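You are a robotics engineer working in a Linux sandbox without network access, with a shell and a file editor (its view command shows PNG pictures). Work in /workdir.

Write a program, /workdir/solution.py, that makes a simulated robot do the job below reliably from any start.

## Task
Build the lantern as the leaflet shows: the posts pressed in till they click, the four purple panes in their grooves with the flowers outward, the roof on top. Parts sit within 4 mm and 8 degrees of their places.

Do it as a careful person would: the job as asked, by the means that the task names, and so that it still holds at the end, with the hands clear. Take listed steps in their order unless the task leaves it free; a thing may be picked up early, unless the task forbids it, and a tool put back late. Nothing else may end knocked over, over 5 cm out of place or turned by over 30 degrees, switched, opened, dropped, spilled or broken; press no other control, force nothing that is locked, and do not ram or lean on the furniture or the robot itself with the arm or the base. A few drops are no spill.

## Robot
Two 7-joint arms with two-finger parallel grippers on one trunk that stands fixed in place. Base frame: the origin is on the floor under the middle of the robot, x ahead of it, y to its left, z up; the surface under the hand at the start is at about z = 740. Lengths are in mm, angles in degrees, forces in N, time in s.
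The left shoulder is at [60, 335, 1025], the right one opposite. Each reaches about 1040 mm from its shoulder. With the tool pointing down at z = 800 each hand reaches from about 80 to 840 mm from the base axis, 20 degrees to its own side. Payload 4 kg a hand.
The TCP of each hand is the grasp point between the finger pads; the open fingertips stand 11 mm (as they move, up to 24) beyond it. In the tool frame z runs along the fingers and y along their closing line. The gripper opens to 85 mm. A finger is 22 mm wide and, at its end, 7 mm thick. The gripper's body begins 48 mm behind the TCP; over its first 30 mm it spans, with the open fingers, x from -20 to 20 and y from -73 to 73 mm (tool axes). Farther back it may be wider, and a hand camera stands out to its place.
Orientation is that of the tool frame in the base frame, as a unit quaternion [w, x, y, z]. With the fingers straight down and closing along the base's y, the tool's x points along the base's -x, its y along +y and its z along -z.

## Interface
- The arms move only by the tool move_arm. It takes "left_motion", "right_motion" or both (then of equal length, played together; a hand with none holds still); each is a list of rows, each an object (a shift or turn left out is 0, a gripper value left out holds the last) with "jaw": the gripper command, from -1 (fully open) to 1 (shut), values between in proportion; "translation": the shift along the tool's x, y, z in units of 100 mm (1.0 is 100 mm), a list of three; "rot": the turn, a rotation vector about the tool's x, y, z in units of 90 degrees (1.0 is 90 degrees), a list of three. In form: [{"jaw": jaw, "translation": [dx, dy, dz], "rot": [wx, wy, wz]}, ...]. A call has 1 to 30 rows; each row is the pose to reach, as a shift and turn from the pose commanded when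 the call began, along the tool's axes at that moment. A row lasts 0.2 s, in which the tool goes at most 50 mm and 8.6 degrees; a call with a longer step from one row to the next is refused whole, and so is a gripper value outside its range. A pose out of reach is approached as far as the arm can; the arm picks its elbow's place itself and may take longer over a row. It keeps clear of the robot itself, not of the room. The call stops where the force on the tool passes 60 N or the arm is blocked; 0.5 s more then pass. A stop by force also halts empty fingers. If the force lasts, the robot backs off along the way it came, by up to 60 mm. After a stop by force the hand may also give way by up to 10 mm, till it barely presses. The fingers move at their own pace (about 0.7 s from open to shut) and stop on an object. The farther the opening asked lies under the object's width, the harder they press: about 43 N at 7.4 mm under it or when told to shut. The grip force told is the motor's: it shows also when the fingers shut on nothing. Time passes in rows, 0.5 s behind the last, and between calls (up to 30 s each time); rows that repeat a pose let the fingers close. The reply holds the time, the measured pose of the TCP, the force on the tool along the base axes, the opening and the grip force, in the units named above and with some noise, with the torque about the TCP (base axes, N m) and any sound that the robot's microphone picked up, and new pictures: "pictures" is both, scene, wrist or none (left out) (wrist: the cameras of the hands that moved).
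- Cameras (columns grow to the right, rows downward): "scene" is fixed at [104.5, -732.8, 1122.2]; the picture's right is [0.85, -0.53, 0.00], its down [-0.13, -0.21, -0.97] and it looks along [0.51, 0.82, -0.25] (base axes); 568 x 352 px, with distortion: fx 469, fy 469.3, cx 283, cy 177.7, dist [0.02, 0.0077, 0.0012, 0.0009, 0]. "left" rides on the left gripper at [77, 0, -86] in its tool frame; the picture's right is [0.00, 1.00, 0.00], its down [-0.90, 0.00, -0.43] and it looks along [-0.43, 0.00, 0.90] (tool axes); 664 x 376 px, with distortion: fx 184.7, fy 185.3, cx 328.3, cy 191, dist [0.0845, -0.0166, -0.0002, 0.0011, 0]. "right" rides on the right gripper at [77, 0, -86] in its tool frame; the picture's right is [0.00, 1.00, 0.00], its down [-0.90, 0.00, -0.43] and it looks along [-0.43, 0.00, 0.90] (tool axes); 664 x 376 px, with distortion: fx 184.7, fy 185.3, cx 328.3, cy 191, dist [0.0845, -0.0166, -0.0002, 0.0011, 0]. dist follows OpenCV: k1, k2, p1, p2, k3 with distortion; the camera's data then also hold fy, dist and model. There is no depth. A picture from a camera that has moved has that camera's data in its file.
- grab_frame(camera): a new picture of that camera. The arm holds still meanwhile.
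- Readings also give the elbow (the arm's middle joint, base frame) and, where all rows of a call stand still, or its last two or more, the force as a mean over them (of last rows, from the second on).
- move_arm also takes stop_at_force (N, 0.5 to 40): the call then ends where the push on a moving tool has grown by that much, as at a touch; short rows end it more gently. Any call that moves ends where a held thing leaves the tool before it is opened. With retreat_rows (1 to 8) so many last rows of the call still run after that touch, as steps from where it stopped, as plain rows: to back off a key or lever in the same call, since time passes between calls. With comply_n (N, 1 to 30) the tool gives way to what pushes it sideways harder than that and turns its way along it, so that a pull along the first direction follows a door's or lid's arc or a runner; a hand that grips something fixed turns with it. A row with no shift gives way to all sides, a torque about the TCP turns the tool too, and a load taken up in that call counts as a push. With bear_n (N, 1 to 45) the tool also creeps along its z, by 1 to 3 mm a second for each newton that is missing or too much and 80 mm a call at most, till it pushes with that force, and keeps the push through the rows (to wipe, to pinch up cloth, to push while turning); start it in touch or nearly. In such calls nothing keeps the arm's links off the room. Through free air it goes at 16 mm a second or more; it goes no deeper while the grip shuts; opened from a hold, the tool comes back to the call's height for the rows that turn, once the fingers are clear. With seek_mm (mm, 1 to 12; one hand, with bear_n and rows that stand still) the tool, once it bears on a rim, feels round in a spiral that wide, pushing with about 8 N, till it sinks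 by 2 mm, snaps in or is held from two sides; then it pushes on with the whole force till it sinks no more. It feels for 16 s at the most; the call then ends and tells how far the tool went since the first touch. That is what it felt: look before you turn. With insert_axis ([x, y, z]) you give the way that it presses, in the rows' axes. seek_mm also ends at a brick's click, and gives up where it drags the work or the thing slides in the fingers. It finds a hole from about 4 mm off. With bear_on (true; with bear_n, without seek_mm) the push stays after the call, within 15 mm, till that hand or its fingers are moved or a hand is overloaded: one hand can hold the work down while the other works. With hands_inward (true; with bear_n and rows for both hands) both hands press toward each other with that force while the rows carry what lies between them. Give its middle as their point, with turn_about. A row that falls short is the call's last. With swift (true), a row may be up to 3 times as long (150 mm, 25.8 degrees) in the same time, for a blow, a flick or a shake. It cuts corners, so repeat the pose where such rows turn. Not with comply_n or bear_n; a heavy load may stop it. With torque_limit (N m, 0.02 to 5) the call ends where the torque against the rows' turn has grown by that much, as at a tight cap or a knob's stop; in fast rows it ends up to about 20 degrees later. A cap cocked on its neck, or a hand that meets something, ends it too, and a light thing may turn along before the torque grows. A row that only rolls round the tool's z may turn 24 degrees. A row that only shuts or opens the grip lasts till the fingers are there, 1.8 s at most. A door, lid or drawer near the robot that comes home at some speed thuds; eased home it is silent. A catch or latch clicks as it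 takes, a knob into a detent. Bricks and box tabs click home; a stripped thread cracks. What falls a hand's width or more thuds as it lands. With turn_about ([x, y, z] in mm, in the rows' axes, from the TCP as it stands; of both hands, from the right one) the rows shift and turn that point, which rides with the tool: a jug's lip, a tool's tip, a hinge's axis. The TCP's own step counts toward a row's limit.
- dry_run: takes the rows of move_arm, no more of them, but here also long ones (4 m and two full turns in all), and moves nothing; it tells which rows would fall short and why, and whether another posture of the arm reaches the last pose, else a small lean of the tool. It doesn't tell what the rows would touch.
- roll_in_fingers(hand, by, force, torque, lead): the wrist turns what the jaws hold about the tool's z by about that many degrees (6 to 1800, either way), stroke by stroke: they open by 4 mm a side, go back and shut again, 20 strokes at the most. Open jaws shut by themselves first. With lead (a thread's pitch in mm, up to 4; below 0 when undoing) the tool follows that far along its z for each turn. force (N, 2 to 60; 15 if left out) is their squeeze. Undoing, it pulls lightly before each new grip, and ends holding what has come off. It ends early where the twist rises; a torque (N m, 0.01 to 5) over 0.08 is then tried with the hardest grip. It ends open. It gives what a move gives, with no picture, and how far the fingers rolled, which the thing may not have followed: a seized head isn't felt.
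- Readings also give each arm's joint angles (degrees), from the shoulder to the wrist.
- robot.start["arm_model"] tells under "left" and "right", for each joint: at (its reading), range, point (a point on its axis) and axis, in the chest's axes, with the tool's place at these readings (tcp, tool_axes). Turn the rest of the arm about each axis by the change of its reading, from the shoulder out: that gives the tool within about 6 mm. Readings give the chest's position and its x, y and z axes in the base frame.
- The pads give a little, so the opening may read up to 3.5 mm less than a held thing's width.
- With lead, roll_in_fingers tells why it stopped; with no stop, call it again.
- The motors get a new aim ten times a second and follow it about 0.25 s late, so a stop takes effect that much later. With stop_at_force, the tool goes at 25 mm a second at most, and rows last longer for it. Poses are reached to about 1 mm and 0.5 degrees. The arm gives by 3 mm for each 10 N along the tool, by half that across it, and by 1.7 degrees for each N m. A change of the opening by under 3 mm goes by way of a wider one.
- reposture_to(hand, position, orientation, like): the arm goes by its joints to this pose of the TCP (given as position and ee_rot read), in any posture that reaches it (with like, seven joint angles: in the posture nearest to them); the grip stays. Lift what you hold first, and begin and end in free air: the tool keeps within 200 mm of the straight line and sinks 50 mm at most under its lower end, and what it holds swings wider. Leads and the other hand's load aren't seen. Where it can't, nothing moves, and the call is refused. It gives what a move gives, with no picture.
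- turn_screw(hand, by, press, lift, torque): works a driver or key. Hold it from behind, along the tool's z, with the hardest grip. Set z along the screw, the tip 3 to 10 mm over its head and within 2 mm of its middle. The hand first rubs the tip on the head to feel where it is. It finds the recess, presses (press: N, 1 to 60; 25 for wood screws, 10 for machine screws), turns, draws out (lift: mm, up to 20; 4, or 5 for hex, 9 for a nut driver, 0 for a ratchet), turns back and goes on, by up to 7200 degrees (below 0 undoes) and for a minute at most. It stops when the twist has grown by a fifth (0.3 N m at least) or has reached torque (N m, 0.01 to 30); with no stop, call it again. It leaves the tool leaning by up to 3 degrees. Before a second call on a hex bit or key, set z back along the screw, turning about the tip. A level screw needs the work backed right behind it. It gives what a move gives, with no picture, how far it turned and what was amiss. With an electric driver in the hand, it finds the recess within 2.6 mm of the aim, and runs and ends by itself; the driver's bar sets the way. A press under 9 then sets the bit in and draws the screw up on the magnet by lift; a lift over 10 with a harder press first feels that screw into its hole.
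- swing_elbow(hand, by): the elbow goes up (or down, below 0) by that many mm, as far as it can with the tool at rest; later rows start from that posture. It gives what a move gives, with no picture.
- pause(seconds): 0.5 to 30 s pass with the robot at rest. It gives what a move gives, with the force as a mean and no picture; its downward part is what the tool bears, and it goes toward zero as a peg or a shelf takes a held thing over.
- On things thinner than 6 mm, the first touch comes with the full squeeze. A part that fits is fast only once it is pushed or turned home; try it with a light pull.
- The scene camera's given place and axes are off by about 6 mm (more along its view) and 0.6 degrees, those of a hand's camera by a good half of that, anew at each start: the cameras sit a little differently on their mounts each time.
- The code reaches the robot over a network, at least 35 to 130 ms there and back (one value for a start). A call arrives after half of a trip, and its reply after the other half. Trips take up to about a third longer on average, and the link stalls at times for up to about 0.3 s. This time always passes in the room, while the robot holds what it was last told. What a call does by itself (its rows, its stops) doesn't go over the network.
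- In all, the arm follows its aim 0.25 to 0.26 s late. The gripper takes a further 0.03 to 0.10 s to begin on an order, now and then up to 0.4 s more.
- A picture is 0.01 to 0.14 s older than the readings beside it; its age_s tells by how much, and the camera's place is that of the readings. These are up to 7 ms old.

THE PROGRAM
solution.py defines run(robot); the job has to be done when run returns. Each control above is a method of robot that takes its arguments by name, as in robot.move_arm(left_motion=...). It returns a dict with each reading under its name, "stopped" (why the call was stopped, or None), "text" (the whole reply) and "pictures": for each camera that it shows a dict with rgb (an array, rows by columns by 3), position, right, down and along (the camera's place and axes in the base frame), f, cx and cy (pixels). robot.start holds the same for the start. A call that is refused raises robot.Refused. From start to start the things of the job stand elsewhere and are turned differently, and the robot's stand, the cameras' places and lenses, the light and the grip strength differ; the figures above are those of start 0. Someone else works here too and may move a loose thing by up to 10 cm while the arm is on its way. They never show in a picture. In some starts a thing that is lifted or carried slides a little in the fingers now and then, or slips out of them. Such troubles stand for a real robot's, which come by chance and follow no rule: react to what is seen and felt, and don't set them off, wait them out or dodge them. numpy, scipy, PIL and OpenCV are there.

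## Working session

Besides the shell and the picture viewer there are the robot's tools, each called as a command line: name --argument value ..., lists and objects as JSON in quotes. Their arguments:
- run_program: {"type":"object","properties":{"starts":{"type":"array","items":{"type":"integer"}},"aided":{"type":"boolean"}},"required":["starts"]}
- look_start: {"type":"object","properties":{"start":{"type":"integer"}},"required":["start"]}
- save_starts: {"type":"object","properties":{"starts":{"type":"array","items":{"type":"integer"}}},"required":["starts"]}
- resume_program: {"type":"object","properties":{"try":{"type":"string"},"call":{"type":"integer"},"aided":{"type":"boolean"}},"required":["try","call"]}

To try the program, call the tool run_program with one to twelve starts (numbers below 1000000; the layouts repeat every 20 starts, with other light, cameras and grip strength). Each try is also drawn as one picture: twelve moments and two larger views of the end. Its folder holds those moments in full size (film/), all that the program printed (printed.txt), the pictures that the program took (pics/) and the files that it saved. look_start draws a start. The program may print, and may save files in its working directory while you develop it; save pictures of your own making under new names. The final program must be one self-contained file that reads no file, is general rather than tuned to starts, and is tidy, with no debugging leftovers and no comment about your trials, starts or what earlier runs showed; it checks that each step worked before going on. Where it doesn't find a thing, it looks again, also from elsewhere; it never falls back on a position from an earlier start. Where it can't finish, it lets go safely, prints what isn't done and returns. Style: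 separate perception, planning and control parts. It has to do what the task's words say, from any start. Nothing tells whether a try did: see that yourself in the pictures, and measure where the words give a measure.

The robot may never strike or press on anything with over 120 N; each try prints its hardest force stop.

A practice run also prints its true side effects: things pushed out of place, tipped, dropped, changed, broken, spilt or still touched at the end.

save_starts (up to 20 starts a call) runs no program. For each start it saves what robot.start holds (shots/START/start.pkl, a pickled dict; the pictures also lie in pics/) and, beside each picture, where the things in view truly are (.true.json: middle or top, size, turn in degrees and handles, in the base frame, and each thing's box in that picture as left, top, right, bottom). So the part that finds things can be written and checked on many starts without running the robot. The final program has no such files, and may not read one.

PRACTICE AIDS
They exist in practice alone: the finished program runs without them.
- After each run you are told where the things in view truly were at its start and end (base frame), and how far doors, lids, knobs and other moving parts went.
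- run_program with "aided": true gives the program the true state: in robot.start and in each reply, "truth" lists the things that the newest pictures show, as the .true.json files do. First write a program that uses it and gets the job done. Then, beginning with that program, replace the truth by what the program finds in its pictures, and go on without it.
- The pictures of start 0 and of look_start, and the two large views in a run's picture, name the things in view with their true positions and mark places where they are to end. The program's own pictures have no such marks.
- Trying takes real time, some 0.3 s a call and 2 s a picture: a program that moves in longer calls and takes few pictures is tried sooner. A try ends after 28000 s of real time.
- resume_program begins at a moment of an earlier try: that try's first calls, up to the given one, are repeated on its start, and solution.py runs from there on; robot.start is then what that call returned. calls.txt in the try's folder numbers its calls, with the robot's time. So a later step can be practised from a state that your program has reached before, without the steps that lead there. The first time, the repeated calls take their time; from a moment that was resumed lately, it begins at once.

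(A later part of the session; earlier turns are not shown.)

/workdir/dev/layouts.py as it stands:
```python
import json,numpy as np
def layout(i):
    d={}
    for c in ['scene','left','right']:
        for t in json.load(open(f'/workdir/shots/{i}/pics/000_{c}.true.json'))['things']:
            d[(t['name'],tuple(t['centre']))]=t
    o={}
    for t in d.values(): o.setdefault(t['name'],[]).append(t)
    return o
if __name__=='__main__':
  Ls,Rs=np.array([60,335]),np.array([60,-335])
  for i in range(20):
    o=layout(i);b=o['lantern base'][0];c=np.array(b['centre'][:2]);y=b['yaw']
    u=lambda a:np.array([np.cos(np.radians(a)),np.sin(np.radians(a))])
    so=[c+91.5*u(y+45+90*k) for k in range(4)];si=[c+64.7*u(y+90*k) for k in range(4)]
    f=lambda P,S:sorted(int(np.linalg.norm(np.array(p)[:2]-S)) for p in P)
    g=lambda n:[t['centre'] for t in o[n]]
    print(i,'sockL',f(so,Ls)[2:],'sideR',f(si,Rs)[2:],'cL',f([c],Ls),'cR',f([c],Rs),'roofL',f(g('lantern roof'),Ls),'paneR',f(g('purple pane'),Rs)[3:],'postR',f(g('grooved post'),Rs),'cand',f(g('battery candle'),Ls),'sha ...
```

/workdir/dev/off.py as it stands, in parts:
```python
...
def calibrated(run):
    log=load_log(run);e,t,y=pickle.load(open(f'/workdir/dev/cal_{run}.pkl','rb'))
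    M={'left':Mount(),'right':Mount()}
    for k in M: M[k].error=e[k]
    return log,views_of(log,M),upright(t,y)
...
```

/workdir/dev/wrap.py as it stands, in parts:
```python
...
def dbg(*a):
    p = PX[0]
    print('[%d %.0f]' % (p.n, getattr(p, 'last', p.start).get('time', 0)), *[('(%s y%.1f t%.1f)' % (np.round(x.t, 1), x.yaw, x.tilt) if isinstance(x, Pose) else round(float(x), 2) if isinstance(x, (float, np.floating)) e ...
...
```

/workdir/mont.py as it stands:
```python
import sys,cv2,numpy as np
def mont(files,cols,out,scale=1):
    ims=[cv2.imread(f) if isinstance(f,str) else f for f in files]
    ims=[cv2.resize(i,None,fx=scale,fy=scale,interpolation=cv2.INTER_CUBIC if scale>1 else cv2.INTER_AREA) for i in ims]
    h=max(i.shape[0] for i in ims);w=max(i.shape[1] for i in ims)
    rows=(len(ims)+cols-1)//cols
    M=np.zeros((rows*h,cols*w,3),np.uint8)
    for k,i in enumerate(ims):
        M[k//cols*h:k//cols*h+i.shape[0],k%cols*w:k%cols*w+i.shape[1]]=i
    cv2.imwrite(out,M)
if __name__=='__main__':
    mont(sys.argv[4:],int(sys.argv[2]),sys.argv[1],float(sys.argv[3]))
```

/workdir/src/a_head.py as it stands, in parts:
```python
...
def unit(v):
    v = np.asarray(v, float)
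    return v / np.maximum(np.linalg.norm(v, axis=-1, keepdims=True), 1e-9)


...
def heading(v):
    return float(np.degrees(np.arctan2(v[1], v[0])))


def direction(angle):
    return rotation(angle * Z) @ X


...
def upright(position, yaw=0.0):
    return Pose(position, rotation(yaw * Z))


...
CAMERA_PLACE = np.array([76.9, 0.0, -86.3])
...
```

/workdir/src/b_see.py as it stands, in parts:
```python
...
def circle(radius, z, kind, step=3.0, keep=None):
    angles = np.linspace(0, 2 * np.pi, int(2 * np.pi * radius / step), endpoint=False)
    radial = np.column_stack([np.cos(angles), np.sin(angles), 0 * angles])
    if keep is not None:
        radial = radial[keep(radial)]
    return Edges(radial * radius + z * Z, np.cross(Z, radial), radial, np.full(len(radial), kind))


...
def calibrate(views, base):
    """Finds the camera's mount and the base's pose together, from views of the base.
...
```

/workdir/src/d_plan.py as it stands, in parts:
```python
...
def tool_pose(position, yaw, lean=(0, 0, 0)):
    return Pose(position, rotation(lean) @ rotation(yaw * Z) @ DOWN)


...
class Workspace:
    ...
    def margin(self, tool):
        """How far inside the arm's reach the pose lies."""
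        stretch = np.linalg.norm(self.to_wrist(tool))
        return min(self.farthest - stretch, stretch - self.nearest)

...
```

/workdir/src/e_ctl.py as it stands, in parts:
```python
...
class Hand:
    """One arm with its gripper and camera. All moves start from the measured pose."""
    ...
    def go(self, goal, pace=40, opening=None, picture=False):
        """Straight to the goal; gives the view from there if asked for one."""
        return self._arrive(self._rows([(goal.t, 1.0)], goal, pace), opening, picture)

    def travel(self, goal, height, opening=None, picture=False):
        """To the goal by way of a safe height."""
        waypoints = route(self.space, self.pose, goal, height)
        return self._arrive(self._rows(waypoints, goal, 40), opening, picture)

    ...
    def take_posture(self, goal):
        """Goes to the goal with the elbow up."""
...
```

View /workdir/v/a.png

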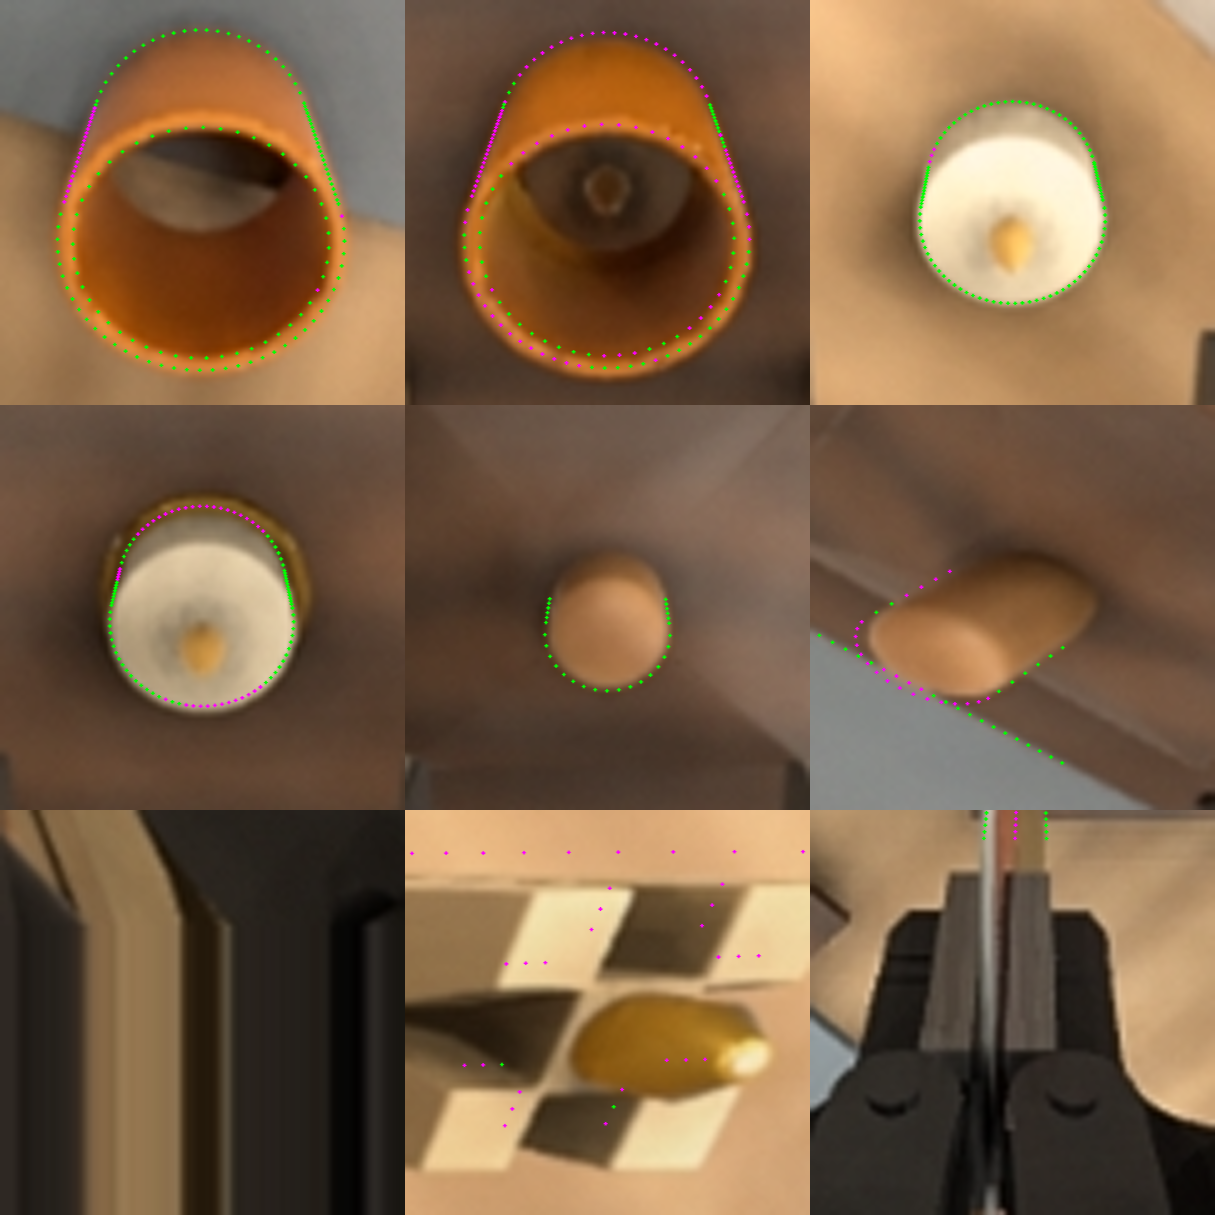

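```bash
cd /workdir; cat > dev/plot.py <<'E'
import sys;sys.path.insert(0,'/workdir/dev');sys.path.insert(0,'/workdir')
from layouts import layout
from mont import mont
import cv2,numpy as np
S=.3
def px(p): return (int((780-p[1])*S),int((1000-p[0])*S))
ims=[]
for i in range(20):
    o=layout(i);im=np.full((int(850*S),int(1330*S),3),255,np.uint8)
    for n,ts in o.items():
        for t in ts:
            c=np.array(t['centre'][:2]);a=np.radians(t['yaw']);u=np.array([np.cos(a),np.sin(a)]);v=np.array([-u[1],u[0]])
            h=np.array(t['size'][:2])/2
            if 'pane' in n and 'board' not in n: h=np.array([60,2])
            col={'lantern base':(0,0,255),'lantern roof':(0,120,0),'amber shade':(0,140,255),'battery candle':(255,0,255),'purple pane':(160,0,120)}.get(n,(120,120,120))
            cv2.polylines(im,[np.array([px(c+h[0]*s*u+h[1]*r*v) for s,r in ((1,1),(1,-1),(-1,-1),(-1,1))])],True,col,1,cv2.LINE_AA)
    for sh,r in (((60,335),690),((60,-335),675)): cv2.circle(im,px(sh),int(r*S),(255,150,0),1)
    cv2.putText(im,str(i),(4,18),0,.6,(0,0,0),2);cv2.rectangle(im,(0,0),im.shape[1::-1],(0,0,0))
    ims.append(im)
mont(ims,4,'v/a.png')
E
timeout 100 python3 dev/plot.py
```

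```text
(no output)
```

View /workdir/v/a.png

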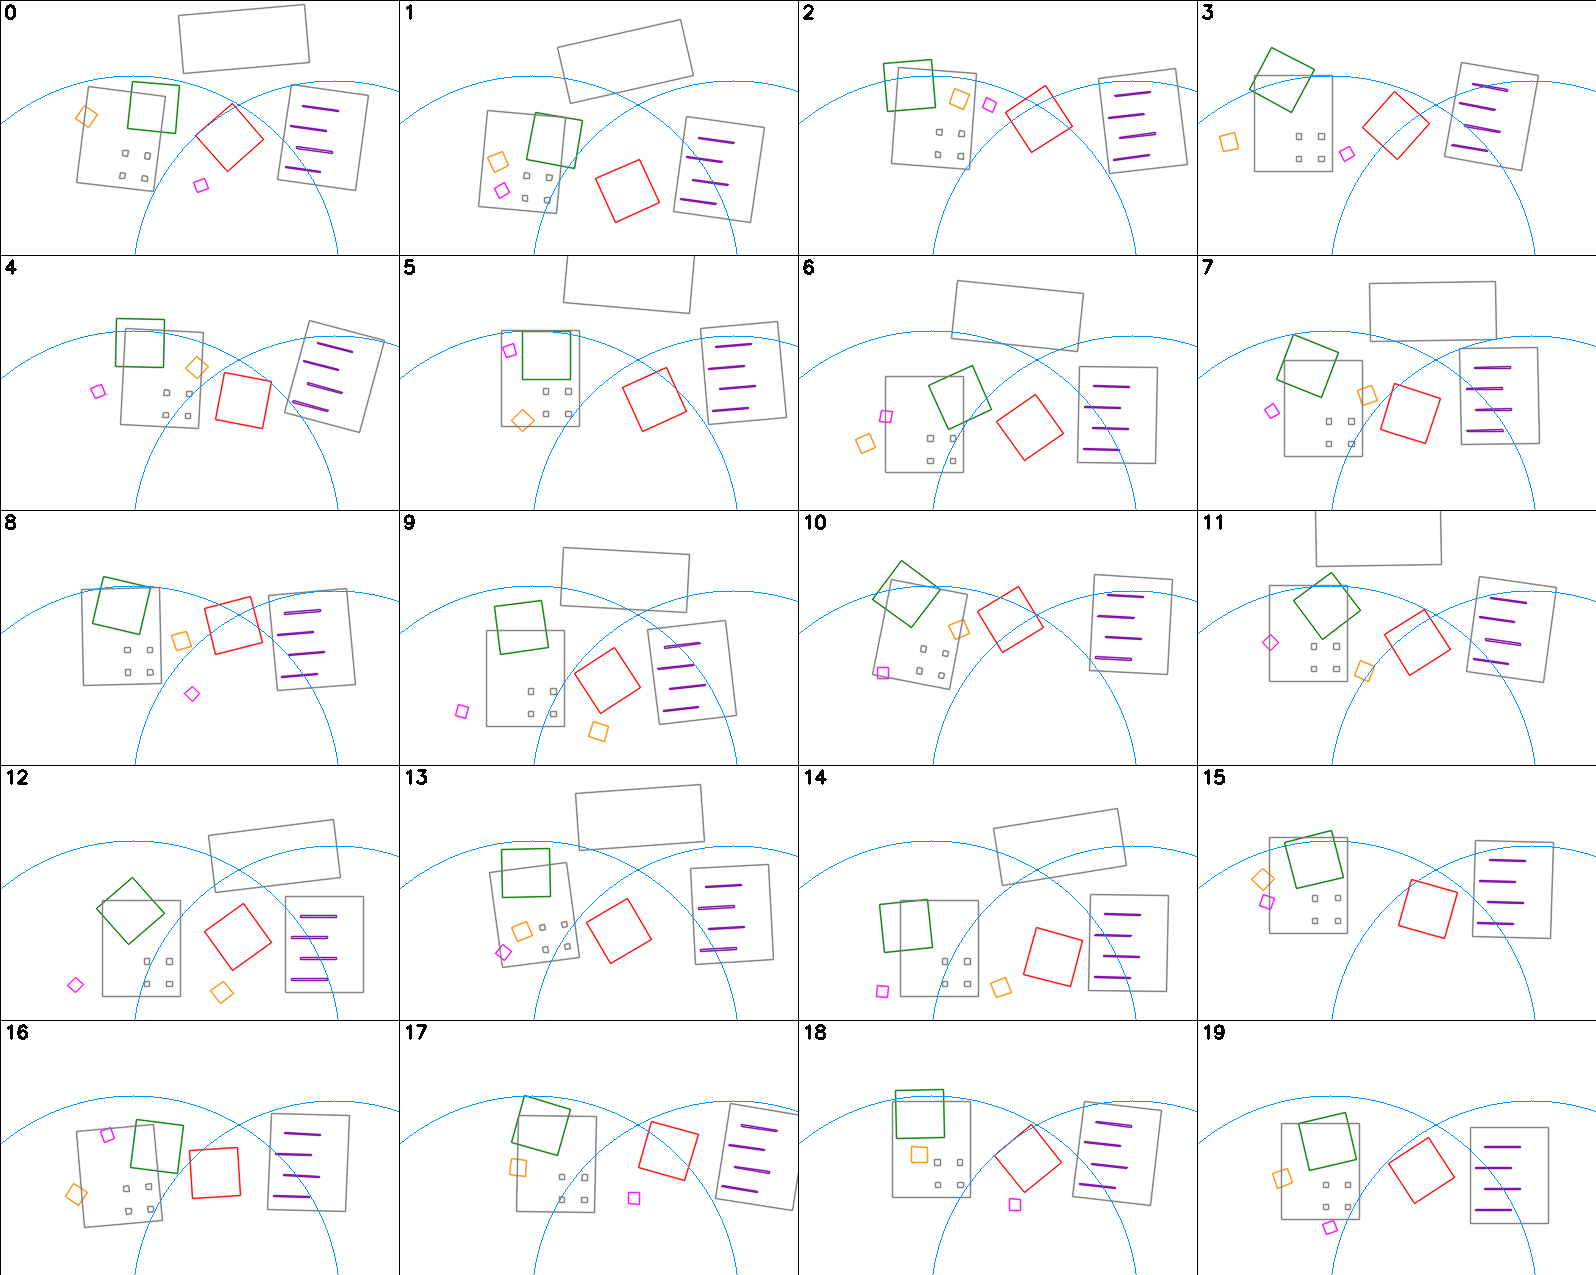

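```bash
cd /workdir; cat > dev/job2.py <<'E'
CALLS,SECS=40,400
def park(h): return tool_pose([340,420*h.space.sign,1080],75*h.space.sign)
def run(robot):
    L,R=Hand(robot,'left'),Hand(robot,'right')
    for h in (R,L):
        h.take_posture(park(h))
    for h in (R,L):
        s=h.space.sign
        if s>0: pts=[([400,480,1085],90),([600,330,1060],90),([400,200,1085],90),([480,50,1050],30)]
        else: pts=[([330,-280,1085],-90),([600,-280,1060],-90),([480,-50,1050],-30)]
        V=[h.go(tool_pose(p,y),picture=True) for p,y in pts]
        b=[t for t in h.reply['truth'] if t['name']=='lantern base'][0];base=upright([*b['centre'][:2],758],b['yaw'])
        az=heading(base.t-h.space.shoulder)
        for rel,lean in ((70,20),(170,10),(270,20)):
            g=tool_pose([0,0,0],az+s*rel,-lean*direction(az+90))
            g.t=base.t+[0,0,0]-225*unit(g.R@[-.25,0,1])-g.R@CAMERA_PLACE
            V.append(h.go(g,picture=True));dbg('cal',h.pose,h.reply[h.side+'_joint angles'],h.space.margin(g))
        bb,sup=calibrate(V,base);dbg(h.side,bb,h.mount.error,np.array(sup))
        h.travel(park(h),1000)
E
cat src/a_head.py src/b_see.py src/d_plan.py src/e_ctl.py dev/job2.py dev/wrap.py > solution.py
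```

```text
(no output)
```

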